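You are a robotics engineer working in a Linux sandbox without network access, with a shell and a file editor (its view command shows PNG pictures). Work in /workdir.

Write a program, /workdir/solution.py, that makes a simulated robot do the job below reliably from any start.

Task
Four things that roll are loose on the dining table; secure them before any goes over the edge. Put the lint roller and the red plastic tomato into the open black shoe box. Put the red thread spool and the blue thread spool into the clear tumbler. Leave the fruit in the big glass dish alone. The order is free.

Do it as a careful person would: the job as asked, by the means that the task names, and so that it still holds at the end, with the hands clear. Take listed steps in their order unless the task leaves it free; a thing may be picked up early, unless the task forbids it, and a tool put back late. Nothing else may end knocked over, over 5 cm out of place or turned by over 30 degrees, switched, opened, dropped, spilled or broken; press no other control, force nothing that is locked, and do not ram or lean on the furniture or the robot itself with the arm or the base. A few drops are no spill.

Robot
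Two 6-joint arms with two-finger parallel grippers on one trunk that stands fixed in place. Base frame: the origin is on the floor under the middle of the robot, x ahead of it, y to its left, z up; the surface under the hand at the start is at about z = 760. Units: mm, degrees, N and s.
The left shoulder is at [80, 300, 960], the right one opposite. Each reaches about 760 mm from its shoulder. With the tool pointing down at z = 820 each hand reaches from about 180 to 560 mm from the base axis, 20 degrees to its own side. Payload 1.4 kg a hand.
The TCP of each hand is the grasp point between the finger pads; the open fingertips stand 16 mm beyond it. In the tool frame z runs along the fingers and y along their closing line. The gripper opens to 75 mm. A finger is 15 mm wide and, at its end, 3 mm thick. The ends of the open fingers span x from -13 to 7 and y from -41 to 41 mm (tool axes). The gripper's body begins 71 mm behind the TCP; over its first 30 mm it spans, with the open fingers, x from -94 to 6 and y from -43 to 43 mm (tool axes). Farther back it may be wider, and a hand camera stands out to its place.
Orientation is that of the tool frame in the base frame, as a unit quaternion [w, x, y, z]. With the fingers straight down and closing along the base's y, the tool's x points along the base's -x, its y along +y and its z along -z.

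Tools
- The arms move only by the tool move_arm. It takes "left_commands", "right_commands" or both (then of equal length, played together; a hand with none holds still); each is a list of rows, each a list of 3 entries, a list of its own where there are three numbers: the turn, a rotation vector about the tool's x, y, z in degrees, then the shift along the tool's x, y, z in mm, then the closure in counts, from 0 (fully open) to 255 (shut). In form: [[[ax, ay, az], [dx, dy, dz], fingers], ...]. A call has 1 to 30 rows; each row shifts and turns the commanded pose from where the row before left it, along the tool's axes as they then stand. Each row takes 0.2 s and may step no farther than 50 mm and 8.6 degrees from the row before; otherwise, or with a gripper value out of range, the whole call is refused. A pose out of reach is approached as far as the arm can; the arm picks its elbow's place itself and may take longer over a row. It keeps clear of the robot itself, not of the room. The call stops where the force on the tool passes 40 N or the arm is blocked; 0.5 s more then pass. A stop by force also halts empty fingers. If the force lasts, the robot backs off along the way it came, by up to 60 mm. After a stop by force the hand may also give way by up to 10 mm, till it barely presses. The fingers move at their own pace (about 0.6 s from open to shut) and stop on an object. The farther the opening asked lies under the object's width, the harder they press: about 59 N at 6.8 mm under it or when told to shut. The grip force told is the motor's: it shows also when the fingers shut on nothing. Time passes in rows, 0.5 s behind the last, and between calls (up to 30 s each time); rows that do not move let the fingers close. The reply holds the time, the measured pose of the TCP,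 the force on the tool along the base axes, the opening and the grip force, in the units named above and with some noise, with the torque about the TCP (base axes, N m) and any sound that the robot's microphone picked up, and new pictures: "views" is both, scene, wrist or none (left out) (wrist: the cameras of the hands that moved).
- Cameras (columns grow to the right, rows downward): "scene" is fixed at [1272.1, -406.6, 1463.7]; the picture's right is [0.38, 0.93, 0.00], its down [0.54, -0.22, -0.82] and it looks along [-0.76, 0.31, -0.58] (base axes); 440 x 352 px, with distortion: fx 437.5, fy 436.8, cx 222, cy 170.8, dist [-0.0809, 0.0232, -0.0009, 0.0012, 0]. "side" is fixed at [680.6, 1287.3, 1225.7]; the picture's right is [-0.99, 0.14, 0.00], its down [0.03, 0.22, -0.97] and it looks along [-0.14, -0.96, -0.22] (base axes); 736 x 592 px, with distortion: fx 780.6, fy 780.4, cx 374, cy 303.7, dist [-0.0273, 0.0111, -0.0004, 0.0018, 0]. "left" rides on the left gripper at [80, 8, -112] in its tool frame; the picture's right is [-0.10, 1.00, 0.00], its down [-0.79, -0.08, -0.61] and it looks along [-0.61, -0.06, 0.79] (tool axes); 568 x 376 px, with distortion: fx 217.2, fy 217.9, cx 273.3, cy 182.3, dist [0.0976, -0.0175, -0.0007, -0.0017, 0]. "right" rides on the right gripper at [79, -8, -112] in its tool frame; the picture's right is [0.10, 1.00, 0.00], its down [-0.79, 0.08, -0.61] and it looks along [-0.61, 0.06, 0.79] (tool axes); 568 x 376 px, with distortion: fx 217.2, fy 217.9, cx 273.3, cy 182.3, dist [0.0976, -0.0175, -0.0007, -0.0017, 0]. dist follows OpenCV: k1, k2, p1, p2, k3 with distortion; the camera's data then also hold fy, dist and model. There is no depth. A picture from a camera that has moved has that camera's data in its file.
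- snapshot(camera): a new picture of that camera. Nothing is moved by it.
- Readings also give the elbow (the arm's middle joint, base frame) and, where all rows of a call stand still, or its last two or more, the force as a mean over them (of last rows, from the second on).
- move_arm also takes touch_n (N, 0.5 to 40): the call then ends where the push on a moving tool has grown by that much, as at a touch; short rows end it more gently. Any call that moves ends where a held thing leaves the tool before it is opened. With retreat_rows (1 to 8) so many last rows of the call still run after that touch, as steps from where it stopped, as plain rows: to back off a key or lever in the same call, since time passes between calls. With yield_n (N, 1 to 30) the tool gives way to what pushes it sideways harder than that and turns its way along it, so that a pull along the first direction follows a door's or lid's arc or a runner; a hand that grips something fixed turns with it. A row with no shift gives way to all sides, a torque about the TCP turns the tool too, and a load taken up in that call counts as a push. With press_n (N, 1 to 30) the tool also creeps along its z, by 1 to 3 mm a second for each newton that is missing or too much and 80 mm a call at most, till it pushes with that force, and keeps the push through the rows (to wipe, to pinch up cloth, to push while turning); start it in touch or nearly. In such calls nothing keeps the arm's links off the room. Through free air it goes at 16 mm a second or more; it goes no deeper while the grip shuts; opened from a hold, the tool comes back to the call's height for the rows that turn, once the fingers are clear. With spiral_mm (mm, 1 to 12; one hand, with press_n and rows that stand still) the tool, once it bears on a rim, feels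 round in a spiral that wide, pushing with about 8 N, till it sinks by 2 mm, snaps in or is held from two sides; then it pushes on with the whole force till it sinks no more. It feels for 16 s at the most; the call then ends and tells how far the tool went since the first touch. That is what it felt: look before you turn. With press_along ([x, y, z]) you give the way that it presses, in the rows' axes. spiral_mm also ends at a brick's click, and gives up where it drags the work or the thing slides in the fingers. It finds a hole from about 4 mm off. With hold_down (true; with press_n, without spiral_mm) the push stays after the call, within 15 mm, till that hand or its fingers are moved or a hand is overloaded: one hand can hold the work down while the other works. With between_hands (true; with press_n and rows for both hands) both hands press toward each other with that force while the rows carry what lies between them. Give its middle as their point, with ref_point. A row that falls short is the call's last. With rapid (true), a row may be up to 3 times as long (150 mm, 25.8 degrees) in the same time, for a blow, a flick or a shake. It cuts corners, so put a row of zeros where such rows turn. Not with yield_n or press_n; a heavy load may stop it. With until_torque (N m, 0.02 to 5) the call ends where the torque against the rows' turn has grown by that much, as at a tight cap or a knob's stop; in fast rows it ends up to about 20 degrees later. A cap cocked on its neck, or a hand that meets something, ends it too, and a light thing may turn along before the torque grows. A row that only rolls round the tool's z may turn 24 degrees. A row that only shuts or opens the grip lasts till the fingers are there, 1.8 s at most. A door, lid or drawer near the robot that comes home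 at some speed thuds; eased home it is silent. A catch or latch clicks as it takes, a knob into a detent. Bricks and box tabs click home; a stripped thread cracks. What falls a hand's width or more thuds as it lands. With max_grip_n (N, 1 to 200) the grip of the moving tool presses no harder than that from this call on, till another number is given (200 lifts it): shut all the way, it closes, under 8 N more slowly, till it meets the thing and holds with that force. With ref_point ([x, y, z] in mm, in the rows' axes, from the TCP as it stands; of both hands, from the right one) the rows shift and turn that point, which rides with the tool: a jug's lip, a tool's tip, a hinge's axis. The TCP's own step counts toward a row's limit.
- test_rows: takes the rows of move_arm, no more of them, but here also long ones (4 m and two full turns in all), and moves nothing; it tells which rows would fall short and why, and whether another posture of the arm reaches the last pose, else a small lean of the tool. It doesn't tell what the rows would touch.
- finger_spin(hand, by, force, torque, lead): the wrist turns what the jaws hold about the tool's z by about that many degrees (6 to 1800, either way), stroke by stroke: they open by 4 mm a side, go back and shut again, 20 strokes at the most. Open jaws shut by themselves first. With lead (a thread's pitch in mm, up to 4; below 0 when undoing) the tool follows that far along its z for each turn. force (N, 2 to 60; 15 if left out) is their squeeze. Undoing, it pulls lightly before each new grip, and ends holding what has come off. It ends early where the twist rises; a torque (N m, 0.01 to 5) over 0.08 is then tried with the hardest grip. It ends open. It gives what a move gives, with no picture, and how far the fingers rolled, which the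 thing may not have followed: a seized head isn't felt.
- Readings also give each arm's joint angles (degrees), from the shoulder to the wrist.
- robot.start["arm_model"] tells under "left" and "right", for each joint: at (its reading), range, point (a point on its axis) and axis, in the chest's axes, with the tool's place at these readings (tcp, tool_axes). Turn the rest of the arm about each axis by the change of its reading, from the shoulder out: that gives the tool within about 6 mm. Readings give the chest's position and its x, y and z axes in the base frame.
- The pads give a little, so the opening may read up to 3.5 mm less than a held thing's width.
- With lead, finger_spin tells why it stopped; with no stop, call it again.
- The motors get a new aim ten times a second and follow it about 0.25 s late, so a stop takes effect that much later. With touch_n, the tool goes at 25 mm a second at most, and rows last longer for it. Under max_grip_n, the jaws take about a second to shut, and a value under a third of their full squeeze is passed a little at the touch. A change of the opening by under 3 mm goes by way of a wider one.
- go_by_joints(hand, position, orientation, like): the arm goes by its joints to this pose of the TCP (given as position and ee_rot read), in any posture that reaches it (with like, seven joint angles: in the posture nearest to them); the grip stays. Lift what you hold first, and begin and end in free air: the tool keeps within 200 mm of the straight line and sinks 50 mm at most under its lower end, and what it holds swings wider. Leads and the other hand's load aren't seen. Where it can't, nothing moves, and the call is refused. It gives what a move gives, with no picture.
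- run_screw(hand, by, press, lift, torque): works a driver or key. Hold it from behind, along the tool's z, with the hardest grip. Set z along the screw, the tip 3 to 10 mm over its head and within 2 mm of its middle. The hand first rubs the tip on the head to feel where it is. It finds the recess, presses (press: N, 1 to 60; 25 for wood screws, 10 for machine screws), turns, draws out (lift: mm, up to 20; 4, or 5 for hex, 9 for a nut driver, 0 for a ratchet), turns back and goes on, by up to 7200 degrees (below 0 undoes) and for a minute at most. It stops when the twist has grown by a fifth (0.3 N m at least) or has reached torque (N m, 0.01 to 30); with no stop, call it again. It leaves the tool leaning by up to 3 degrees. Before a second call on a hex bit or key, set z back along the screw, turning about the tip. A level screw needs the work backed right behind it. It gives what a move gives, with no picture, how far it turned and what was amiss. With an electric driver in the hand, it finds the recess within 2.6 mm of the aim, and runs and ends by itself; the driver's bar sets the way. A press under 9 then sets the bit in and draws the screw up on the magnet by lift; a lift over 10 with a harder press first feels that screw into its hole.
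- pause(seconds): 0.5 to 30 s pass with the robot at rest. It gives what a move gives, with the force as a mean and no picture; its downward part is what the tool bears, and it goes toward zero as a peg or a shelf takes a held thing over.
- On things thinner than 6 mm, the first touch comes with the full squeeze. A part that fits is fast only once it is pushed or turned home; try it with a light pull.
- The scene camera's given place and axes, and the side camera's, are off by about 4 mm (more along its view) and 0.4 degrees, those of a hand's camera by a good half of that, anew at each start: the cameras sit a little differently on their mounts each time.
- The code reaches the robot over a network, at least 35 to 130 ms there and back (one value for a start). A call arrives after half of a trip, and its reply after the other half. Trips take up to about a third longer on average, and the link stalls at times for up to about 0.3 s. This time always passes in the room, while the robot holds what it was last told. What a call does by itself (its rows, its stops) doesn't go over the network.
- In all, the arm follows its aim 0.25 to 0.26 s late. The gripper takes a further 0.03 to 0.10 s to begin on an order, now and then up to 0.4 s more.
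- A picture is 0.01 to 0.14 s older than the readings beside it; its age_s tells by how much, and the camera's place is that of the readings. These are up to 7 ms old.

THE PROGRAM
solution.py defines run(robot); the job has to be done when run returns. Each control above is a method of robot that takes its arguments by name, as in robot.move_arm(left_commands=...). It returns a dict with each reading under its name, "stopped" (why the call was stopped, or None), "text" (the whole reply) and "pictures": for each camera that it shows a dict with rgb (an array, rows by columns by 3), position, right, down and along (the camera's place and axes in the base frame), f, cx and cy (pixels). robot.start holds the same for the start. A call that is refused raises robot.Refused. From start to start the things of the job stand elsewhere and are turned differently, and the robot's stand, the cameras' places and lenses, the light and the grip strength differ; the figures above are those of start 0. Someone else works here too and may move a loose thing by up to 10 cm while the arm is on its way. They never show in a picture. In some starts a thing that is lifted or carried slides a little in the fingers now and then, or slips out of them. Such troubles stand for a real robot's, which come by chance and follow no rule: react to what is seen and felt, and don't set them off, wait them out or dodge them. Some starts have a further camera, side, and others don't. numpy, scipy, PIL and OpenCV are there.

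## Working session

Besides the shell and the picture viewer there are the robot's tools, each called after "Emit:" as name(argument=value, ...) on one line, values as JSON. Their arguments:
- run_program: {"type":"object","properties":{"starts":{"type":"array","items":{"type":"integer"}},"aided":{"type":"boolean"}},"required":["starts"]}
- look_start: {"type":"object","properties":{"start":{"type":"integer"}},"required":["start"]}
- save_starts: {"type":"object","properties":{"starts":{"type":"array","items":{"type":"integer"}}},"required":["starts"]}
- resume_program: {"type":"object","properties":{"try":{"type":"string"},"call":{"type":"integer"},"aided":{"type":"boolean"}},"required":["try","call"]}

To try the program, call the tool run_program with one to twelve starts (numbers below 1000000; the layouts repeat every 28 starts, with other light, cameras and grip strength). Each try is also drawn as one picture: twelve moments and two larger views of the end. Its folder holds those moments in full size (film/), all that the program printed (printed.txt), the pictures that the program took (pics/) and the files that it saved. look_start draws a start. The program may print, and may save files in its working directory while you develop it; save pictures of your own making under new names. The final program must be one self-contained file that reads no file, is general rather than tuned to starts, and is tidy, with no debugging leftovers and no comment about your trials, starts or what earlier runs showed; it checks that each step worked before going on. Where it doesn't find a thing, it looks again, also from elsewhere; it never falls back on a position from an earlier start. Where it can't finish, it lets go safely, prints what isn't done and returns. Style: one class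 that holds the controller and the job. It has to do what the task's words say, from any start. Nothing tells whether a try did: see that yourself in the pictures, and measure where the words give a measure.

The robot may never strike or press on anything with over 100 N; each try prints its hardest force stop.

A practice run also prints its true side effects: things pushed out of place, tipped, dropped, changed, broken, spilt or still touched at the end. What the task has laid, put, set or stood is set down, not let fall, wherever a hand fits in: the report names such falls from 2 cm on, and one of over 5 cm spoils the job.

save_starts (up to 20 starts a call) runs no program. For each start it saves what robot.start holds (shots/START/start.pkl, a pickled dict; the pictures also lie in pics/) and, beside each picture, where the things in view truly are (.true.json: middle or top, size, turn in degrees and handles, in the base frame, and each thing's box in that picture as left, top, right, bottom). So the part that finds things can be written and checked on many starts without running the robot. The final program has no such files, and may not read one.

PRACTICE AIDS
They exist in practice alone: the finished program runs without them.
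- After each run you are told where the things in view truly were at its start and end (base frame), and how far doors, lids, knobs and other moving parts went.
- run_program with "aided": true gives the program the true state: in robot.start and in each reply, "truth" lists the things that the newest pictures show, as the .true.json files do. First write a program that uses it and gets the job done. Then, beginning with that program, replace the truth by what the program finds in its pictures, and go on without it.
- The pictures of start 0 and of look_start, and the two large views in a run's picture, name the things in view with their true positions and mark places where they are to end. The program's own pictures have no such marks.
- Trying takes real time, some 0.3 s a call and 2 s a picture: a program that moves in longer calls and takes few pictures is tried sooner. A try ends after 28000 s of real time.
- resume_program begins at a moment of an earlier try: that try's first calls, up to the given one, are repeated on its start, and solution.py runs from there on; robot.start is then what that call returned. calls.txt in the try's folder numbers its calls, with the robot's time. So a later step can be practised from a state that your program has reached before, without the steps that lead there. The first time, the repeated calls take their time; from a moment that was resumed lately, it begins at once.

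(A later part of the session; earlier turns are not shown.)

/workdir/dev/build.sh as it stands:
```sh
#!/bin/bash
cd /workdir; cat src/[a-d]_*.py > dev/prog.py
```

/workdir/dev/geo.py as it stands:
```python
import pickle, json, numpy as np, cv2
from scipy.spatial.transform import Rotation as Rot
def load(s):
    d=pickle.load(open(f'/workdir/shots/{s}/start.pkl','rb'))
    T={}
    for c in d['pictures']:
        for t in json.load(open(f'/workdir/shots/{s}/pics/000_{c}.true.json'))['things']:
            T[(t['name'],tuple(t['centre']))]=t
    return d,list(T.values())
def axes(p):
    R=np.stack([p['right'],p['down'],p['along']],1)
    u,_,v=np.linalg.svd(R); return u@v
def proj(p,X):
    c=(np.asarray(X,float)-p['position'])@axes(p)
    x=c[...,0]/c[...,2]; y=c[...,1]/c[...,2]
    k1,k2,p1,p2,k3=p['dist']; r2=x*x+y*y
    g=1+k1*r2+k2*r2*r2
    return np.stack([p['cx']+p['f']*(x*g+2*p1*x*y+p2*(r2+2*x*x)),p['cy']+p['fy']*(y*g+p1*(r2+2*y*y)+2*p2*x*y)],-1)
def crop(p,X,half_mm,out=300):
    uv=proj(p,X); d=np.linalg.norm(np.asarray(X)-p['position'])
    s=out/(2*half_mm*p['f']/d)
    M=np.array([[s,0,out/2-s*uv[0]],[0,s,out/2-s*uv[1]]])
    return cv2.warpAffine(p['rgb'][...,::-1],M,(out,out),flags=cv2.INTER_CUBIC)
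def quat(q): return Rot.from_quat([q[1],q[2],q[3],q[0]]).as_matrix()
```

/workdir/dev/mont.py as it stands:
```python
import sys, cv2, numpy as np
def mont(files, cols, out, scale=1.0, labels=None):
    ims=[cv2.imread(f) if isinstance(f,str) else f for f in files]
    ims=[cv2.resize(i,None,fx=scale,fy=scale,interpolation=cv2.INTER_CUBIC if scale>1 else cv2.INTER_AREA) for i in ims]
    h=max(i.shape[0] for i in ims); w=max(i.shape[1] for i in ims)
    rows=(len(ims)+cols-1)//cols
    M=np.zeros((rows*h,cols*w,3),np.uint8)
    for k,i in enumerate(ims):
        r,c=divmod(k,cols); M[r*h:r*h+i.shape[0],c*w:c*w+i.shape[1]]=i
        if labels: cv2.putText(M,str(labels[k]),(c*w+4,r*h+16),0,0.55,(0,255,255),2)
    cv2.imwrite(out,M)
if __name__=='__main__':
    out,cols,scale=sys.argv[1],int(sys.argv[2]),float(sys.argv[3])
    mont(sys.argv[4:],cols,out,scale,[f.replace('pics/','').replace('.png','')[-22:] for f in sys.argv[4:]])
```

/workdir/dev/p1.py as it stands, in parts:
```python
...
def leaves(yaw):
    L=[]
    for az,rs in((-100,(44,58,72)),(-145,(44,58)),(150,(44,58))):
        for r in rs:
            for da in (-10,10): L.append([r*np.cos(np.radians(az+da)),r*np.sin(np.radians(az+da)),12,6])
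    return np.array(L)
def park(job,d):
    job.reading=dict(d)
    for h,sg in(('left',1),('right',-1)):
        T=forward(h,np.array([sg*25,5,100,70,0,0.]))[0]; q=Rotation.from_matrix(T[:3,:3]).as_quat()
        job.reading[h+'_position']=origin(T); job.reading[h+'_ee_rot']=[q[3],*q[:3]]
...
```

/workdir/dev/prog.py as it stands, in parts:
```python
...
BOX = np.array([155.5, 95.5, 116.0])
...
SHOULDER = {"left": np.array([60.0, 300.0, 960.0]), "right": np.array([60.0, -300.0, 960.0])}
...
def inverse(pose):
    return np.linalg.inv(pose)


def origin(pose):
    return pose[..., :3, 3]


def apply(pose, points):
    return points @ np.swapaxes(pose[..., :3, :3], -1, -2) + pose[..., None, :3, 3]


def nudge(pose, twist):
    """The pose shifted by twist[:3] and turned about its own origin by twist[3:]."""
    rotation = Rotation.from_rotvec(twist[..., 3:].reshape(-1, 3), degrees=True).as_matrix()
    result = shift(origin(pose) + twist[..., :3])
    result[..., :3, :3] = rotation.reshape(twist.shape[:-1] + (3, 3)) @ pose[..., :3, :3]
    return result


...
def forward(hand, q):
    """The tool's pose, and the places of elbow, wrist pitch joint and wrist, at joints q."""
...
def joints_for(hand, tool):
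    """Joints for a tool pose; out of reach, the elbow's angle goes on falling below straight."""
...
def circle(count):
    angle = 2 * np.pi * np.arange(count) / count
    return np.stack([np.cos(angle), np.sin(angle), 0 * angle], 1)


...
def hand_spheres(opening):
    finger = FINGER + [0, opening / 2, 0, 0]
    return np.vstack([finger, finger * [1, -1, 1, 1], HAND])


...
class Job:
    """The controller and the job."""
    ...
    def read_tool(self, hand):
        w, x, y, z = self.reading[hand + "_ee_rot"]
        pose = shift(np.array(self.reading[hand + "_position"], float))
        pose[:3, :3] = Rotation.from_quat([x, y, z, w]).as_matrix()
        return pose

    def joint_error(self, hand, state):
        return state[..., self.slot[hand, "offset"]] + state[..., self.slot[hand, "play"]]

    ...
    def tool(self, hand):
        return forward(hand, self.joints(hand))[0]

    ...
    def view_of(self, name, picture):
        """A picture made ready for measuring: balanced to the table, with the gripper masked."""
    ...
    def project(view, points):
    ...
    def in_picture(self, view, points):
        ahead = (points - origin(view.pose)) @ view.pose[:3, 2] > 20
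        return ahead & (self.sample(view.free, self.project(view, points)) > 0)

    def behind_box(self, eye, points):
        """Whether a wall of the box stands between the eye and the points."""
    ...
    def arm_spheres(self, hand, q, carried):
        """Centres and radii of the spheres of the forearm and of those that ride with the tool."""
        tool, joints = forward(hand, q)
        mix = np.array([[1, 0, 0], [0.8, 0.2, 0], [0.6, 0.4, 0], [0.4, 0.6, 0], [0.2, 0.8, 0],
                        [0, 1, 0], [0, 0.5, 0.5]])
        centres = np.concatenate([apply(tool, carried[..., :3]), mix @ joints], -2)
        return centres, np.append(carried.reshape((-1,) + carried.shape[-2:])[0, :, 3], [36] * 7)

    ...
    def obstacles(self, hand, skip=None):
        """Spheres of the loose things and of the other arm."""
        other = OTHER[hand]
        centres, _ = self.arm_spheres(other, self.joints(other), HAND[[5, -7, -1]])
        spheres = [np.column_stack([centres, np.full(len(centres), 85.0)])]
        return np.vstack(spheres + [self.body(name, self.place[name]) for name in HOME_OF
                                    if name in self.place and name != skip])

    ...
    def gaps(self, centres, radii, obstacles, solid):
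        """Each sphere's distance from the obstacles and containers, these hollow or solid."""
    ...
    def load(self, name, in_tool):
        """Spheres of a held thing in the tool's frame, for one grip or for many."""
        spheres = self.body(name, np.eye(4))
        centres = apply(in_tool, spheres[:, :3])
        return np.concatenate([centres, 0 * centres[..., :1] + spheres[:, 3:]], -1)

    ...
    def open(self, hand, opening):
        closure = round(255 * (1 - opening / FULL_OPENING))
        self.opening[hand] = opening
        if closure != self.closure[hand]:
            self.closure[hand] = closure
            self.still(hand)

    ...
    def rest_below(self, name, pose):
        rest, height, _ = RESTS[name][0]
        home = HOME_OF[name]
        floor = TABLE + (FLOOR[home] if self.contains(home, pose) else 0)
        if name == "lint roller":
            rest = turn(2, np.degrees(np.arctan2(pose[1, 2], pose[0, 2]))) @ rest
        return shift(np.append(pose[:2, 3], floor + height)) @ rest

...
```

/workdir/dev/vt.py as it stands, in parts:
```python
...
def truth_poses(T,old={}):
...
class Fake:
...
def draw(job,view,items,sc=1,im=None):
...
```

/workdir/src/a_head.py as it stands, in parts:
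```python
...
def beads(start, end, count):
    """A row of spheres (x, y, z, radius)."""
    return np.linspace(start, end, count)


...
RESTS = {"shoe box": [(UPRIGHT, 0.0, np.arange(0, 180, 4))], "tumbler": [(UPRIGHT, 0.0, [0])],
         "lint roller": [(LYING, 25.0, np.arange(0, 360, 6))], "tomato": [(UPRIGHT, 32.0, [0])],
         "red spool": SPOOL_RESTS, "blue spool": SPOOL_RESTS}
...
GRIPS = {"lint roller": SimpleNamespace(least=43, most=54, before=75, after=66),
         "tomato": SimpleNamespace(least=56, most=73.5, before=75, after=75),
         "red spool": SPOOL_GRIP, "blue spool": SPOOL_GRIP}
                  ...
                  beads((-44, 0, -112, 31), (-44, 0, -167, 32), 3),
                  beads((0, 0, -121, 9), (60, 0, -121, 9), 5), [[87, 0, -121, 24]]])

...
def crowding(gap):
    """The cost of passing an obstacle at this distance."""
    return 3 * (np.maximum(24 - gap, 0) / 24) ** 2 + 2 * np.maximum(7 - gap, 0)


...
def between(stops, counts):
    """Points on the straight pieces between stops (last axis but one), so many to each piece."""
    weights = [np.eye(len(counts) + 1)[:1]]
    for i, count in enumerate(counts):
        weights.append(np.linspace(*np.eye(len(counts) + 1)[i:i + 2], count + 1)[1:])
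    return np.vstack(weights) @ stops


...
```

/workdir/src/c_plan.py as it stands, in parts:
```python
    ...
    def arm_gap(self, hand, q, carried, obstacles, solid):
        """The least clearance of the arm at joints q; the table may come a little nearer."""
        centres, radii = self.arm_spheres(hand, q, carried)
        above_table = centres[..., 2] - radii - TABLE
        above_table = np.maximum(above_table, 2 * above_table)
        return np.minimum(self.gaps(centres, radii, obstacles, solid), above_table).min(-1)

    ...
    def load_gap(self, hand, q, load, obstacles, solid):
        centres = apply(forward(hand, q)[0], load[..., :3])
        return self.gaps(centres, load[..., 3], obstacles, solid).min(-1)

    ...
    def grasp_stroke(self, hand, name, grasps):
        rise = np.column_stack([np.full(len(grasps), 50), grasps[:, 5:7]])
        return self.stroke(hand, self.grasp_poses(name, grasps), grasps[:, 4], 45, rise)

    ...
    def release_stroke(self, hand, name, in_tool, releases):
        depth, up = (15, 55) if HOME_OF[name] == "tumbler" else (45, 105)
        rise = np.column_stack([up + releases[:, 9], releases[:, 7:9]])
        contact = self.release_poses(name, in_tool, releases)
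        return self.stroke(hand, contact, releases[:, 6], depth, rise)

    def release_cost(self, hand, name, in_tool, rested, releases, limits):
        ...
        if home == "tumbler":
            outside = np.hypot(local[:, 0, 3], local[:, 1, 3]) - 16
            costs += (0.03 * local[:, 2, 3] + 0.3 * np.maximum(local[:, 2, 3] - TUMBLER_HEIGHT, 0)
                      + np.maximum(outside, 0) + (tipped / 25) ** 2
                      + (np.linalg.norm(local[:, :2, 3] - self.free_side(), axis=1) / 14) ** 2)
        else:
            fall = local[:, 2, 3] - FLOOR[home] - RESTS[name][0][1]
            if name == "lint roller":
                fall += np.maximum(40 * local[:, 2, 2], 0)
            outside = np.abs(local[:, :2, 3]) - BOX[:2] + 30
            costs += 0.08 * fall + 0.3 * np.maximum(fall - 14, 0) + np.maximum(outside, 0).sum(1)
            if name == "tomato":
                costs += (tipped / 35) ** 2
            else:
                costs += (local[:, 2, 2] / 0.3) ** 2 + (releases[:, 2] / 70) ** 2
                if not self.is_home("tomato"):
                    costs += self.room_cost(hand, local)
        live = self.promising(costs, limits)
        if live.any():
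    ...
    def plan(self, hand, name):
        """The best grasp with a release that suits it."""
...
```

View /workdir/dev/m1.png

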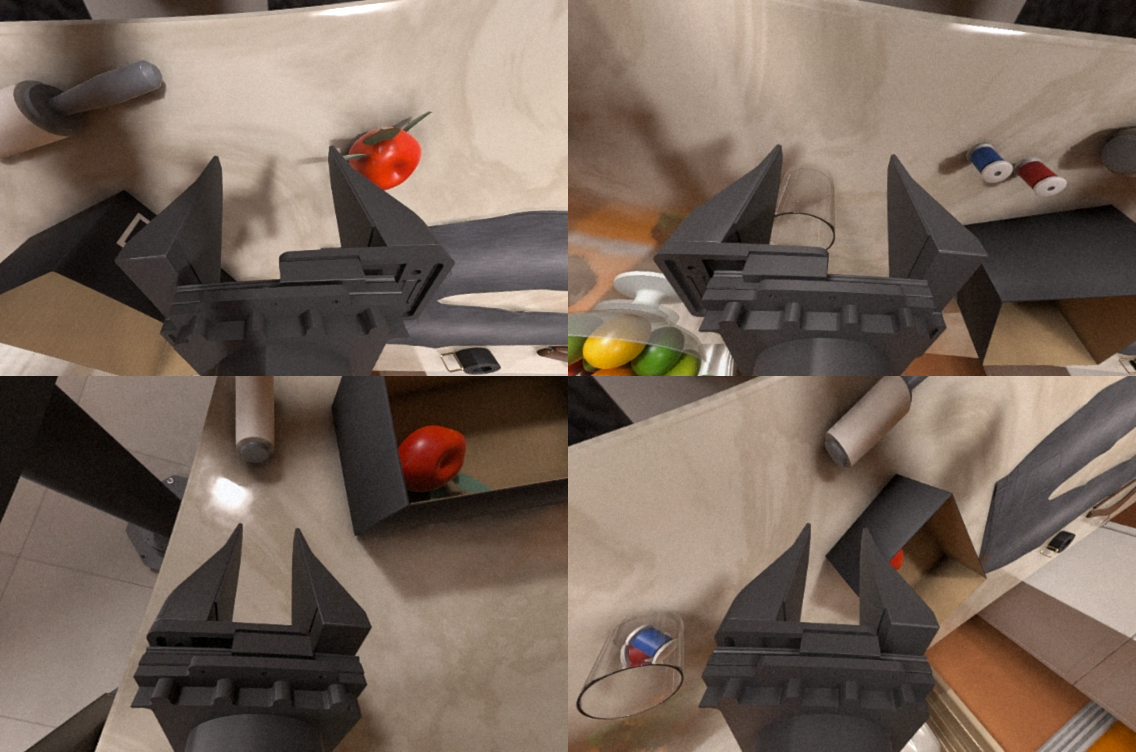

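```bash
cd /workdir/dev; cat > rj.py <<'E'
from an import *
def job_at(L,i):
    """job as it stood when call i returned"""
    job=Job(Fake(L[0][2])); j=L[i][3]
    k=i
    while 'left_position' not in L[k][2]: k-=1
    job.reading=L[k][2]
    if j:
        job.place=dict(j['place']); job.state=j['state'].copy(); job.covariance=j['cov'].astype(float); job.leaves=j['leaves']; job.command=dict(j['command']); job.opening=dict(j['opening'])
        job.held=SimpleNamespace(**j['held']) if j['held'] else None
    return job
def rows_of(L,i):
    n,k,o,j=L[i]; h='left' if 'left_commands' in k else 'right'; P=[j['command'][h]]
    for r in k[h+'_commands'][::-1]:
        P.append(P[-1]@inverse(nudge(np.eye(4),np.array(r[1]+r[0],float))))
    return h,np.array(P[::-1])
if __name__=='__main__':
    L=pickle.load(open(f'/workdir/runs/{sys.argv[1]}/log.pkl','rb'))
    for i in eval(sys.argv[2]):
        job=job_at(L,i); h,P=rows_of(L,i); q=joints_for(h,P)+job.joint_error(h,job.state)
        sp=hand_spheres(job.opening[h])
        if job.held: sp=np.vstack([sp,job.load(job.held.name,job.held.pose)])
        C,Rr=job.arm_spheres(h,q,sp); g=job.gaps(C,Rr,job.obstacles(h),False)
        print(i,h,'rows',len(P)-1,'t',L[i][2]['time_s'])
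        for r in range(len(P)):
            k=g[r].argmin(); print('  ',origin(forward(h,q[r])[0]),q[r].round(),f'gap {g[r,k]:.0f} sphere',sp[k] if k<len(sp) else f'arm{k-len(sp)}','in box',apply(inverse(job.place['shoe box']),C[r,k][None])[0].round())
E
export OMP_NUM_THREADS=1; python3 rj.py 006_start1 "[21]"; python3 rj.py 006_start0 "[25]"; grep -E "^\[(2[0-9]|3[0-3])\]" ../runs/006_start0/events.txt | cut -c1-150
```

```text
21 left rows 9 t 44.7
   [614.9  20.7 796.5] [-27.  70.  41.  43.  15. -82.] gap -1 sphere [-17.   42.5 -30.    5.5] in box [-99.  20.  51.]
   [614.7  23.9 806.4] [-26.  68.  42.  43.  14. -81.] gap -2 sphere [-3. 39. 12.  2.] in box [-87.   4.  22.]
   [610.6  33.2 824.3] [-26.  64.  46.  44.  14. -81.] gap 3 sphere [ 5. 39. 13.  2.] in box [-93.  10.  37.]
   [605.9  41.8 842.7] [-25.  60.  49.  44.  14. -80.] gap 6 sphere [ 5. 39. 13.  2.] in box [-93.  20.  55.]
   [606.5  42.8 862.9] [-25.  58.  49.  45.  14. -80.] gap 21 sphere [ -2.   49.5 -57.   12. ] in box [-124.   46.  132.]
   [607.3  42.4 883.6] [-25.  57.  48.  46.  14. -80.] gap 34 sphere [ -2.   49.5 -57.   12. ] in box [-124.   46.  152.]
   [605.7  43.2 904.3] [-25.  54.  48.  48.  13. -80.] gap 46 sphere [  2.   43.5 -30.    6.5] in box [-112.   35.  150.]
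   [603.3  44.4 925. ] [-25.  52.  47.  50.  13. -80.] gap 58 sphere [ 5. 40. -7.  3.] in box [-103.   27.  151.]
   [600.2  45.9 945.5] [-25.  50.  47.  51.  13. -80.] gap 64 sphere arm0 in box [-321.  289.  368.]
   [598.4  46.7 955.7] [-25.  49.  46.  52.  13. -80.] gap 64 sphere arm0 in box [-323.  291.  371.]
25 left rows 7 t 60.2
   [704.3  88.  837.1] [ -17.   63.   61.   11.    8. -111.] gap 4 sphere [-50.2  -0.5   2.5  25. ] in box [ 39. -64.  68.]
   [704.7  86.  833.4] [ -17.   64.   59.   12.    8. -111.] gap 5 sphere [-50.2  -0.5   2.5  25. ] in box [ 38. -63.  65.]
   [705.2  82.1 825.8] [ -17.   65.   57.   14.    8. -111.] gap 8 sphere [-50.2  -0.5   2.5  25. ] in box [ 35. -60.  57.]
   [706.8  78.  818.9] [ -18.   67.   54.   15.    8. -111.] gap 10 sphere [-50.2  -0.5   2.5  25. ] in box [ 31. -58.  51.]
   [712.4  73.3 814.5] [ -18.   70.   50.   17.    8. -111.] gap 11 sphere [-50.2  -0.5   2.5  25. ] in box [ 24. -57.  46.]
   [717.7  68.4 809.6] [ -18.   73.   45.   18.    8. -111.] gap 9 sphere [  87.    0. -121.   24.] in box [ 10.  94. 149.]
   [722.3  63.5 804.2] [ -18.   76.   40.   20.    9. -111.] gap 4 sphere [  87.    0. -121.   24.] in box [  5.  95. 144.]
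   [724.3  61.1 801.4] [ -19.   78.   38.   21.    9. -111.] gap 1 sphere [  87.    0. -121.   24.] in box [  2.  96. 141.]
[20] follow left [680.2  94.1 952.2] miss [-3.2  1.1 -6.1] F[-7.5, 1.8, -2.2] w48.6 0.0s
[21] follow left [694.   88.3 826.9] miss [-5.4  0.9 -6.9] F[-3.2, 0.9, 1.0] w48.6 0.0s
[22] follow left [695.2  87.2 829.6] miss [-4.2 -0.2 -4.1] F[-0.1, -0.4, -0.2] w48.6 0.0s
[23] follow left [697.6  87.6 831.9] miss [-1.8  0.2 -1.8] F[-11.2, 3.2, 1.7] w48.6 0.0s
[23] settle [-1.8  0.2 -1.8  0.2  0.7 -0. ] 0.0s
[24] observe_held [33.8 -1.1 20.7] [-97.7   0.7 -21.1] 0.0s
[24] revise_release False [101. -12. -44. -56.   3.  10.  23.  14.   2.  18.] gap 7 0.5s
[25] follow left [722.6  63.7 800.6] miss [-3.7  0.8 -7.9] F[-15.3, 5.6, 1.1] w48.6 0.0s
[26] follow left [723.6  64.9 800.9] miss [-2.8  2.  -7.5] F[-10.6, 3.0, -0.3] w48.6 0.0s
[27] follow left [724.2  63.4 802.8] miss [-2.2  0.5 -5.7] F[8.8, -2.2, -3.0] w48.6 0.0s
[28] follow left [722.6  64.7 798.8] miss [-3.8  1.8 -9.7] F[-5.8, 1.6, -3.4] w48.6 0.0s
[29] follow left [727.7  61.7 813.1] miss [ 1.3 -1.2  4.7] F[-8.7, 3.4, -1.3] w48.6 0.0s
[29] settle [ 1.3 -1.2  4.7 -0.  -0.3 -0. ] 0.0s
[29] release lint l at [744.4  26.9 804.5] tilt -0
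[32] follow left [685.2  88.3 958.6] miss [1.6 0.  0.5] F[10.9, -4.4, -0.2] w65.5 0.0s
[33] observe left shoe box d0 q0.68 sh0.45 su8 ch[6.4 4.4 3.9] at[699.4  62.  759.5] 0.1s
[33] observe left lint roller d1 q0.74 sh0.69 su1 ch[15.9  2.5  0.4] at[759.8  29.2 787.6] 0.7s
[33] observe left tomato d0 q0.78 sh0.34 su6 ch[-2.9 -6.7 -0.2] at[500.4 341.3 790.2] 0.0s
[33] deliver ok 4.8s
[33] plan left tomato 1.0 [21. 23.  1.  0.  3. 13.  3.] [-34.  29.   4.  85.  10.  -0.  15.   6.   7.   3.] 2.7s
[33] plan right tomato inf 0.3s
```

```bash
cd /workdir/dev; cat > sag.py <<'E'
from rj import *
for run in sys.argv[1:]:
  L=pickle.load(open(f'/workdir/runs/{run}/log.pkl','rb')); print(run)
  for i,(n,k,o,j) in enumerate(L):
    if n!='move_arm': continue
    h,P=rows_of(L,i)
    if len(P)<3 or h!='left': continue
    job=job_at(L,i); qc=joints_for(h,P); qa=joints_for(h,job.read_tool(h)); p=job_at(L,i-1); q0=joints_for(h,p.read_tool(h))
    T,J=forward(h,qa); r=np.hypot(*(origin(T)-SHOULDER[h])[:2])
    if r>520: print(i,f'r{r:.0f}',(j['held'] or {}).get('name','-')[:4],qa[1:4].round(),'last',(qc[-1]-qc[max(0,len(qc)-4)])[1:4],'res',(qa-qc[-1])[:5],'rd',(np.array(o[h+'_joint angles'])[[1,3,4]]-qa[1:4]))
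E
python3 sag.py 006_start0 006_start1
```

```text
006_start0
17 r651 lint [49. 59. 27.] last [ 0.5  2.4 -7.5] res [-0.5 -0.1 -0.5  2.2 -0.7] rd [-0.  0. -0.]
20 r657 lint [49. 59. 26.] last [ 0.1 -1.9  0.3] res [-0.2 -0.2  1.2  0.7 -0.3] rd [ 0.1 -0.2  0.3]
21 r673 lint [62. 62. 11.] last [ 3.6  0.6 -4.2] res [ 0.  -0.8  0.1  1.5 -0.3] rd [-0.   0.1 -0.1]
22 r674 lint [62. 62. 11.] last [-0.7 -0.8  0.1] res [-0.2 -0.2  0.8  1.3 -0. ] rd [-0.  0. -0.]
23 r676 lint [62. 61. 11.] last [ 0.3 -0.2 -0.5] res [-0.2 -0.4  0.5  1.7  0.2] rd [ 0. -0.  0.]
25 r707 lint [77. 38. 20.] last [  7.6 -12.1   4.2] res [ 0.2 -0.5  0.8  0.2 -0. ] rd [ 0.2 -0.6  0.4]
26 r708 lint [77. 38. 20.] last [-1.5  0.  -0.6] res [-0.   1.2  0.4  1.1  0.3] rd [-0.   0.  -0.1]
27 r709 lint [77. 37. 20.] last [-0.3  0.5 -0.4] res [ 0.   1.6 -0.6  1.7  0.3] rd [-0.1  0.3 -0.2]
28 r707 lint [77. 39. 19.] last [-0.3  0.7 -0.5] res [ 0.   1.7 -0.   1.5  0.1] rd [-0.1  0.4 -0.2]
29 r712 lint [77. 37. 20.] last [-0.2 -1.3 -0. ] res [-0.   1.6 -0.3  1.8  0.2] rd [-0.1  0.2 -0.1]
32 r663 - [49. 58. 25.] last [-4.9 -1.3  5.5] res [-0.1  1.2 -0.1 -0.2  0. ] rd [ 0.1 -0.   0.1]
53 r606 toma [51. 43. 44.] last [ 4.9 -7.5 -6.6] res [ 0.2 -0.3 -0.   0.4 -0.5] rd [ 0.1 -0.3  0.1]
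55 r606 toma [52. 41. 46.] last [ 0.9 -1.2  1.5] res [-0.2 -0.2 -0.4  0.3  0.1] rd [ 0.1 -0.1 -0. ]
56 r611 toma [63. 42. 41.] last [ 3.3  0.2 -1.3] res [-0.2 -0.7 -0.1  0.3 -0.1] rd [ 0.3 -0.6  0.3]
58 r613 toma [66. 46. 34.] last [ 1.3  2.6 -4. ] res [-0.2 -0.5 -0.9  1.  -0.2] rd [ 0.2 -0.3  0.2]
61 r604 - [51. 43. 45.] last [-5.3  0.5  1.6] res [ 0.2  0.8  0.  -0.2 -0.3] rd [ 0.3 -0.5  0.3]
006_start1
13 r600 toma [50. 47. 49.] last [ 4.9 -7.  -1. ] res [ 0.1 -0.  -0.6  0.5 -0.6] rd [ 0.1 -0.2  0.1]
15 r606 toma [50. 46. 49.] last [ 0.3 -1.8  0.1] res [-0.1 -0.1 -0.5  0.4 -0.2] rd [-0.  -0.1  0.1]
16 r610 toma [61. 48. 43.] last [ 3.1  0.7 -2.1] res [ 0.1 -0.8 -0.2  0.8 -0.2] rd [ 0.  -0.1  0. ]
18 r625 toma [69. 42. 41.] last [ 3.8 -3.3 -0.5] res [ 0.3 -0.9  0.8  0.2 -0.3] rd [ 0.1 -0.1  0. ]
21 r600 - [50. 46. 51.] last [-5.2 -1.1  3.9] res [-0.1  1.3 -0.5  0.5  0.2] rd [ 0.1 -0.1  0.1]
103 r613 lint [ 36.  97. -17.] last [  9.9  -0.3 -23.8] res [-0.3 -0.5  0.9  1.6  0.8] rd [-0.  -0.  -0.1]
105 r631 lint [ 37.  90. -13.] last [ 1.8 -6.9  4.9] res [ 0.1 -0.5  0.9  0.7 -0.2] rd [ 0.1 -0.2  0.2]
108 r626 lint [36. 90. -9.] last [-3.1 -0.1  3.4] res [-0.1  1.4  0.7  1.   0.4] rd [-0.1  0.1 -0.1]
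109 r657 lint [58. 58. 19.] last [  8.1 -12.1  10.4] res [-0.  -0.7  1.6 -0.2  0.1] rd [ 0.  -0.2  0.2]
110 r659 lint [58. 58. 20.] last [-0.9 -0.  -0.4] res [0.1 0.3 0.6 1.  0. ] rd [-0. -0. -0.]
111 r660 lint [58. 57. 20.] last [-0.2  0.1 -0.7] res [0.  0.4 0.5 1.4 0. ] rd [ 0.  -0.1  0.1]
113 r684 lint [69. 45. 22.] last [ 5.1 -6.3  0.9] res [-0.2 -0.5  0.7  0.1  0.7] rd [ 0.  -0.2  0.1]
114 r685 lint [69. 44. 22.] last [-1.5  0.1 -0.6] res [ 0.1  1.  -0.2  1.2  0.2] rd [ 0.   0.  -0.2]
117 r631 - [36. 88. -9.] last [ -9.9  13.6 -12.2] res [ 0.1  0.9 -0.3  0.5 -0.1] rd [ 0.1 -0.1  0.2]
```

```bash
cd /workdir/dev; python3 - <<'E'
from vt import *
for s in range(28):
    d,T=load(s); tp=truth_poses(T); b=tp['shoe box']; r=[]
    for h in SHOULDER:
        l=apply(inverse(b),SHOULDER[h][None])[0][:2]; r.append(np.linalg.norm(l-np.clip(l,-BOX[:2],BOX[:2])))
    f=lambda n:str(origin(tp[n])[:2].round().astype(int))
    print(s,'box',f('shoe box'),round(np.degrees(np.arctan2(b[1,0],b[0,0]))%180),'wall',np.round(r).astype(int),'rol',f('lint roller'),round(np.degrees(np.arctan2(tp['lint roller'][1,2],tp['lint roller'][0,2]))),'tom',f('tomato'),'tum',f('tumbler'),'sp',f('red spool'),f('blue spool'))
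E
```

```text
0 box [702  62] 146 wall [514 590] rol [467  73] -100 tom [504 344] tum [ 704 -250] sp [ 460 -139] [ 441 -404]
1 box [678  74] 25 wall [483 563] rol [383 101] -75 tom [458 423] tum [ 519 -331] sp [451 -57] [ 439 -124]
2 box [710 -17] 88 wall [582 565] rol [454  56] 141 tom [498 347] tum [ 528 -217] sp [ 454 -326] [ 582 -359]
3 box [771  29] 3 wall [581 604] rol [501 136] -63 tom [457 380] tum [ 735 -166] sp [553 -27] [ 534 -310]
4 box [686 131] 12 wall [467 580] rol [438  60] 83 tom [508 465] tum [ 656 -266] sp [ 556 -133] [ 444 -216]
5 box [722  94] 171 wall [531 590] rol [484  91] 109 tom [562 293] tum [ 746 -221] sp [550 -75] [ 539 -317]
6 box [704  46] 179 wall [514 549] rol [479  99] -99 tom [519 338] tum [ 695 -197] sp [453 -62] [ 599 -280]
7 box [708 -31] 158 wall [569 525] rol [466 -31] -88 tom [522 309] tum [ 448 -286] sp [ 446 -179] [ 565 -378]
8 box [710  55] 178 wall [518 558] rol [438  30] 126 tom [430 233] tum [ 571 -147] sp [ 488 -119] [ 443 -220]
9 box [591  19] 174 wall [422 438] rol [385  81] 88 tom [423 435] tum [ 563 -195] sp [ 383 -175] [ 422 -355]
10 box [767 -37] 18 wall [606 598] rol [523 -42] -76 tom [548 303] tum [ 597 -253] sp [ 497 -231] [ 590 -410]
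11 box [755 141] 54 wall [574 644] rol [542 158] -88 tom [429 360] tum [ 660 -158] sp [493 -61] [ 526 -126]
12 box [636  16] 67 wall [546 476] rol [416   7] -110 tom [495 388] tum [ 502 -277] sp [ 448 -189] [ 395 -155]
13 box [696  67] 5 wall [496 553] rol [449 120] -107 tom [508 369] tum [ 585 -189] sp [ 455 -173] [ 512 -286]
14 box [718 118] 127 wall [502 682] rol [432  16] -47 tom [448 428] tum [ 675 -178] sp [ 450 -173] [ 540 -381]
15 box [729  -1] 171 wall [561 550] rol [459  19] 111 tom [411 234] tum [ 477 -281] sp [ 549 -197] [ 460 -414]
16 box [755  97] 13 wall [542 626] rol [439  21] -133 tom [483 474] tum [685 -99] sp [ 434 -192] [ 593 -131]
17 box [712 -31] 70 wall [630 532] rol [460 -16] 90 tom [619 253] tum [ 522 -375] sp [ 554 -248] [ 502 -203]
18 box [757  41] 169 wall [579 595] rol [537  71] -95 tom [515 356] tum [ 579 -340] sp [ 574 -117] [ 511 -104]
19 box [760  75] 1 wall [559 612] rol [486  57] 52 tom [483 377] tum [ 757 -290] sp [518 -77] [ 596 -244]
20 box [742  64] 175 wall [550 591] rol [497 -35] -67 tom [553 333] tum [ 665 -225] sp [ 480 -242] [ 657 -345]
21 box [633  35] 62 wall [535 481] rol [420  42] -82 tom [374 307] tum [ 620 -242] sp [ 430 -223] [ 472 -303]
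22 box [721  56] 10 wall [522 575] rol [470  56] -103 tom [517 356] tum [ 556 -330] sp [ 494 -214] [ 558 -234]
23 box [730 149] 166 wall [531 633] rol [507 175] -88 tom [551 398] tum [ 664 -118] sp [503 -78] [ 515 -137]
24 box [665  56] 141 wall [478 569] rol [430  80] -90 tom [569 355] tum [ 655 -242] sp [ 475 -159] [ 567 -277]
25 box [690 -23] 152 wall [552 521] rol [430  30] -90 tom [550 278] tum [ 498 -355] sp [ 518 -225] [ 472 -152]
26 box [682 -34] 171 wall [529 494] rol [447  12] 90 tom [531 334] tum [ 645 -255] sp [ 452 -203] [ 434 -354]
27 box [703 144] 125 wall [483 686] rol [433 100] 87 tom [433 362] tum [ 657 -194] sp [ 437 -221] [ 541 -273]
```

```bash
cd /workdir; python3 - <<'E'
import re
p='src/c_plan.py'; s=open(p).read()
s=s.replace("""                fall += np.maximum(40 * local[:, 2, 2], 0)
            outside = np.abs(local[:, :2, 3]) - BOX[:2] + 30
            costs += 0.08 * fall + 0.3 * np.maximum(fall - 14, 0) + np.maximum(outside, 0).sum(1)""","""                fall += np.maximum(15 * local[:, 2, 2], 0)
            outside = np.abs(local[:, :2, 3]) - BOX[:2] + 30
            costs += (0.08 * fall + 0.2 * np.maximum(fall - 12, 0) + np.maximum(outside, 0).sum(1)
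                      + 0.025 * np.maximum(fall - 22, 0) ** 2)""")
open(p,'w').write(s)
p='src/a_head.py'; s=open(p).read()
s=s.replace("+ 2 * np.maximum(7 - gap, 0)","+ 0.14 * np.maximum(10 - gap, 0) ** 2")
s=s.replace("[[87, 0, -121, 24]]","beads((87, -8, -121, 16), (87, 8, -121, 16), 2)")
open(p,'w').write(s)
E
dev/build.sh; cd dev; cat > p2.py <<'E'
from p1 import *
def info(job,p):
    h,n=p.hand,p.name
    if not hasattr(p,'grasp'): return f'{n[:3]} NONE',None
    gs=job.grasp_stroke(h,n,p.grasp[None])[0]; it=inverse(forward(h,gs[0])[0])@job.place[n]
    rs=job.release_stroke(h,n,it,p.release[None])[0]; ob=job.obstacles(h,n)
    g2=job.arm_gap(h,between(rs,[6,12]),hand_spheres(GRIPS[n].after),ob,False).min(); g3=job.load_gap(h,between(rs,[6,12]),job.load(n,it),ob,False).min()
    th=forward(h,rs[0])[0]@it
    s=f'{n[:3]} {h[0]} c{p.cost:.0f} f{th[2,3]-762-RESTS[n][0][1]:.0f} g{g2:.0f}/{g3:.0f} t{np.degrees(np.arcsin(th[2,2])):.0f} roll{rs[0,5]:.0f}'
    return s,job.rest_below(n,th)
if __name__=='__main__':
  for s in eval(sys.argv[1]):
    out=[]
    for order in (('lint roller','tomato'),('tomato','lint roller')):
        d,T=load(s); tp=truth_poses(T); job=Job(Fake(d)); job.place=dict(tp); job.leaves=leaves(0); park(job,d)
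        for n in order:
            p=min([job.plan(h,n) for h in (SHOULDER if n=='lint roller' else ['left'])],key=lambda p:p.cost)
            t,rest=info(job,p); out.append(t)
            if rest is not None: job.place[n]=rest
    print(s,' | '.join(out),flush=True)
E
export OMP_NUM_THREADS=1; time (python3 p2.py "[2,3,7,10,11]" > o1.txt & python3 p2.py "[15,17,18,19,20]" > o2.txt; wait); cat o1.txt o2.txt
```

```text
2 lin r c13 f21 g8/14 t19 roll71 | tom l c13 f26 g8/10 t69 roll-15 | tom l c12 f24 g8/15 t44 roll-36 | lin r c34 f36 g6/10 t29 roll-64
3 lin l c29 f34 g6/9 t27 roll-55 | tom l c32 f12 g-2/6 t54 roll53 | tom l c13 f22 g6/17 t36 roll-34 | lin r c51 f43 g5/11 t33 roll-68
7 lin r c5 f12 g10/16 t3 roll-111 | tom l c9 f16 g9/10 t63 roll-12 | tom l c6 f12 g9/23 t69 roll-6 | lin r c13 f24 g8/10 t21 roll-82
10 lin r c29 f35 g2/10 t-21 roll-26 | tom l c38 f23 g-2/6 t25 roll-57 | tom l c43 f12 g-5/7 t79 roll-20 | lin r c40 f39 g4/6 t26 roll-31
11 lin l c23 f34 g4/9 t-20 roll58 | tom l c9 f19 g7/10 t75 roll19 | tom l c7 f19 g8/20 t78 roll17 | lin l c28 f37 g2/15 t-19 roll62
15 lin l c10 f22 g6/12 t-2 roll-41 | tom l c11 f21 g8/10 t55 roll69 | tom l c6 f12 g9/34 t74 roll-21 | lin l c29 f34 g7/19 t27 roll-93
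17 lin r c11 f17 g9/22 t17 roll-42 | tom l c33 f13 g-3/9 t25 roll-104 | tom l c18 f30 g5/22 t60 roll-1 | lin r c21 f30 g8/7 t24 roll70
18 lin l c22 f37 g7/10 t-23 roll-46 | tom l c21 f33 g6/9 t71 roll-6 | tom l c7 f13 g8/18 t80 roll-10 | lin r c47 f42 g2/8 t32 roll93
19 lin l c14 f24 g7/11 t-11 roll-28 | tom l c19 f27 g6/7 t33 roll77 | tom l c6 f12 g9/25 t76 roll-27 | lin l c40 f48 g5/9 t-31 roll83
20 lin l c10 f20 g8/28 t18 roll20 | tom l c7 f12 g10/18 t61 roll-21 | tom l c6 f11 g9/21 t83 roll-17 | lin r c36 f39 g8/19 t30 roll-82
real	1m27.368s
user	2m49.799s
sys	0m2.052s
```

```bash
cd /workdir; python3 - <<'E'
p='src/a_head.py'; s=open(p).read()
s=s.replace("    return 3 * (np.maximum(24 - gap, 0) / 24) ** 2 + 0.14 * np.maximum(10 - gap, 0) ** 2",
"""    return (3 * (np.maximum(24 - gap, 0) / 24) ** 2 + 0.14 * np.maximum(10 - gap, 0) ** 2
            + 10 * np.maximum(3 - gap, 0))""")
open(p,'w').write(s)
E
dev/build.sh; cd dev; sed -i "s/p=min(\[job.plan(h,n) for h in (SHOULDER if n=='lint roller' else \['left'\])\]/p=min([job.plan(h,n) for h in (SHOULDER if n=='lint roller' else ['left']) for _ in range(3)]/" p2.py
export OMP_NUM_THREADS=1; time (python3 p2.py "[2,3,10]" > o1.txt & python3 p2.py "[17,18,19]" > o2.txt; wait); cat o1.txt o2.txt
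```

```text
2 lin r c13 f20 g8/18 t18 roll73 | tom l c16 f29 g8/8 t78 roll-12 | tom l c10 f23 g8/22 t61 roll-22 | lin r c21 f29 g8/6 t24 roll54
3 lin l c27 f33 g5/8 t27 roll-56 | tom l c30 f42 g6/7 t84 roll-23 | tom l c11 f25 g8/29 t74 roll-36 | lin l c44 f43 g7/9 t32 roll73
10 lin r c29 f38 g5/8 t-23 roll23 | tom l c37 f46 g4/12 t66 roll-32 | tom l c40 f46 g3/23 t57 roll27 | lin r c51 f45 g6/10 t35 roll-70
17 lin r c9 f13 g8/28 t11 roll-26 | tom l c34 f43 g5/8 t52 roll-24 | tom l c18 f28 g5/23 t69 roll-5 | lin r c16 f26 g8/8 t22 roll72
18 lin l c23 f35 g6/10 t-22 roll-43 | tom l c15 f26 g6/10 t83 roll-11 | tom l c6 f16 g8/20 t79 roll-11 | lin r c47 f43 g5/15 t33 roll98
19 lin l c15 f25 g6/10 t-12 roll-31 | tom l c20 f32 g5/8 t47 roll-68 | tom l c6 f12 g8/24 t63 roll-27 | lin l c31 f36 g7/9 t29 roll-102
real	2m39.198s
user	5m11.123s
sys	0m3.839s
```

```bash
cd /workdir/dev; cat > col.py <<'E'
from rj import *
def peak(job,v,c,name):
    u=job.project(v,c[None])[0]; d=np.linalg.norm(c-origin(v.pose)); r=max(3,int(30*v.f/d)); x,y=u.round().astype(int)
    col=(v.blue if 'blue' in name else v.red)/(v.light+.1)
    w=(col*v.free)[max(0,y-r):y+r+1,max(0,x-r):x+r+1]
    if w.size==0: return None
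    n=max(2,int(0.25*(25*v.f/d)**2)); return np.sort(w.ravel())[-n:].min()
res={}
for s in range(40):
    d,T=load(s); tp=truth_poses(T); job=Job(Fake(d))
    for cam in('scene','left','right'):
        v=job.view_of(cam,d['pictures'][cam]); job.place={'shoe box':tp['shoe box']}
        for n in('red spool','blue spool','tomato'):
            c=origin(tp[n])
            if job.in_picture(v,c+12*circle(6)).all() and not job.behind_box(origin(v.pose),c[None])[0]: res.setdefault((cam=='scene',n),[]).append(peak(job,v,c,n))
        c=apply(tp['lint roller'],np.array([[0,0,-70.]]))[0]
        if job.in_picture(v,c[None])[0]: res.setdefault((cam=='scene','handle'),[]).append(peak(job,v,c,'blue'))
np.set_printoptions(precision=2)
for k,v in sorted(res.items()): print(k,len(v),np.percentile(v,[0,5,10,25,50,75,90,100]))
E
OMP_NUM_THREADS=1 python3 col.py
```

```text
(False, 'blue spool') 21 [0.62 0.76 0.81 0.86 0.98 1.02 1.04 1.13]
(False, 'handle') 45 [-0.02  0.04  0.1   0.14  0.18  0.2   0.23  0.27]
(False, 'red spool') 30 [0.74 0.8  0.81 0.9  0.95 1.01 1.1  1.14]
(False, 'tomato') 26 [1.03 1.04 1.04 1.07 1.14 1.23 1.27 1.33]
(True, 'blue spool') 40 [0.03 0.24 0.28 0.39 0.52 0.58 0.67 0.8 ]
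(True, 'handle') 40 [-0.54 -0.04 -0.    0.04  0.1   0.12  0.16  0.17]
(True, 'red spool') 38 [0.1  0.27 0.35 0.49 0.68 0.77 0.81 0.96]
(True, 'tomato') 40 [0.93 0.97 0.99 1.06 1.13 1.18 1.25 1.3 ]
```

```bash
cd /workdir/dev; cat > show.py <<'E'
from rj import *
def pic(L,i,sc=1,cam=None):
    o=L[i][2]; cam=cam or list(o['pictures'])[0]; job=job_at(L,i); j2=job_at(L,min(i+1,len(L)-1)); job.place=j2.place; job.state=j2.state; job.leaves=j2.leaves
    v0=job.view_of(cam,L[0][2]['pictures'][cam]) if 0 else None
    v=job.view_of(cam,o['pictures'][cam]); it=[(n,P,(0,255,0),'') for n,P in job.place.items()]
    if j2.held and j2.held.hand==cam: it.append((j2.held.name,job.tool(cam)@j2.held.pose,(0,255,255),''))
    im=draw(job,v,it,sc)
    T=job.place.get('tomato')
    if j2.held and j2.held.name=='tomato': T=job.tool(j2.held.hand)@j2.held.pose
    if T is not None and len(job.leaves):
        for u in job.project(v,apply(T,job.leaves[:,:3])): cv2.circle(im,tuple((u*sc).astype(int)),3,(255,0,255))
    return im
if __name__=='__main__':
    ims=[];lab=[]
    for a in sys.argv[2:]:
        run,idx=a.split(':'); L=pickle.load(open(glob.glob(f'/workdir/runs/{run}*')[0]+'/log.pkl','rb'))
        idx=eval(idx)
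        for i in idx:
            if L[i][2].get('pictures'): ims.append(pic(L,i)); lab.append(i)
    mont(ims,3 if len(ims)>4 else 2,'m1.png',float(sys.argv[1]),lab)
E
OMP_NUM_THREADS=1 python3 show.py 0.85 "006_start0:range(34,53)" "006_start1:[3,5,8]"; grep -E "^\[(3[4-9]|4[0-9])\].*(toma|grasp)" ../runs/006_start0/events.txt | cut -c1-130
```

```text
[36] observe left tomato d1 q0.79 sh1.00 su10 ch[-10.1  -6.1   5.8] at[499.6 340.5 789.8] 0.0s
[36] revise_grasp [24. 23.  1.  0.  3. 12.  3.] 0.8s
[38] observe left tomato d1 q0.83 sh1.00 su3 ch[-7.3 -3.   5.8] at[499.4 340.4 789.8] 0.0s
[38] revise_grasp [33. 21.  1.  0.  3. 11.  2.] 0.5s
[40] observe left tomato d1 q0.65 sh0.84 su2 ch[-11.1 -16.9   5.4] at[515.8 340.5 794.7] 0.1s
[40] pick HITCH the tomato has moved
[41] plan left tomato 1.0 [-81.  20.   0.   0.  -2.   2.   2.] [-36.  29.   6.  84.  -1.  -0.  15.   9.   5.  -1.] 2.6s
[41] plan right tomato inf 0.3s
[43] observe left tomato d1 q0.75 sh1.00 su2 ch[-2.9  2.   0.7] at[512.8 340.9 794.3] 0.0s
[43] revise_grasp [-84.  20.   1.   0.  -0.   2.   2.] 0.7s
[46] observe left tomato d1 q0.72 sh1.00 su1 ch[-0.2  1.  -1. ] at[514.1 342.2 793.5] 0.1s
[46] revise_grasp [-84.  20.   2.   0.  -1.   2.   2.] 0.7s
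[48] observe left tomato d1 q0.71 sh0.91 su0 ch[ 0.8 -0.4 -0.6] at[514.4 342.5 793.2] 0.1s
```

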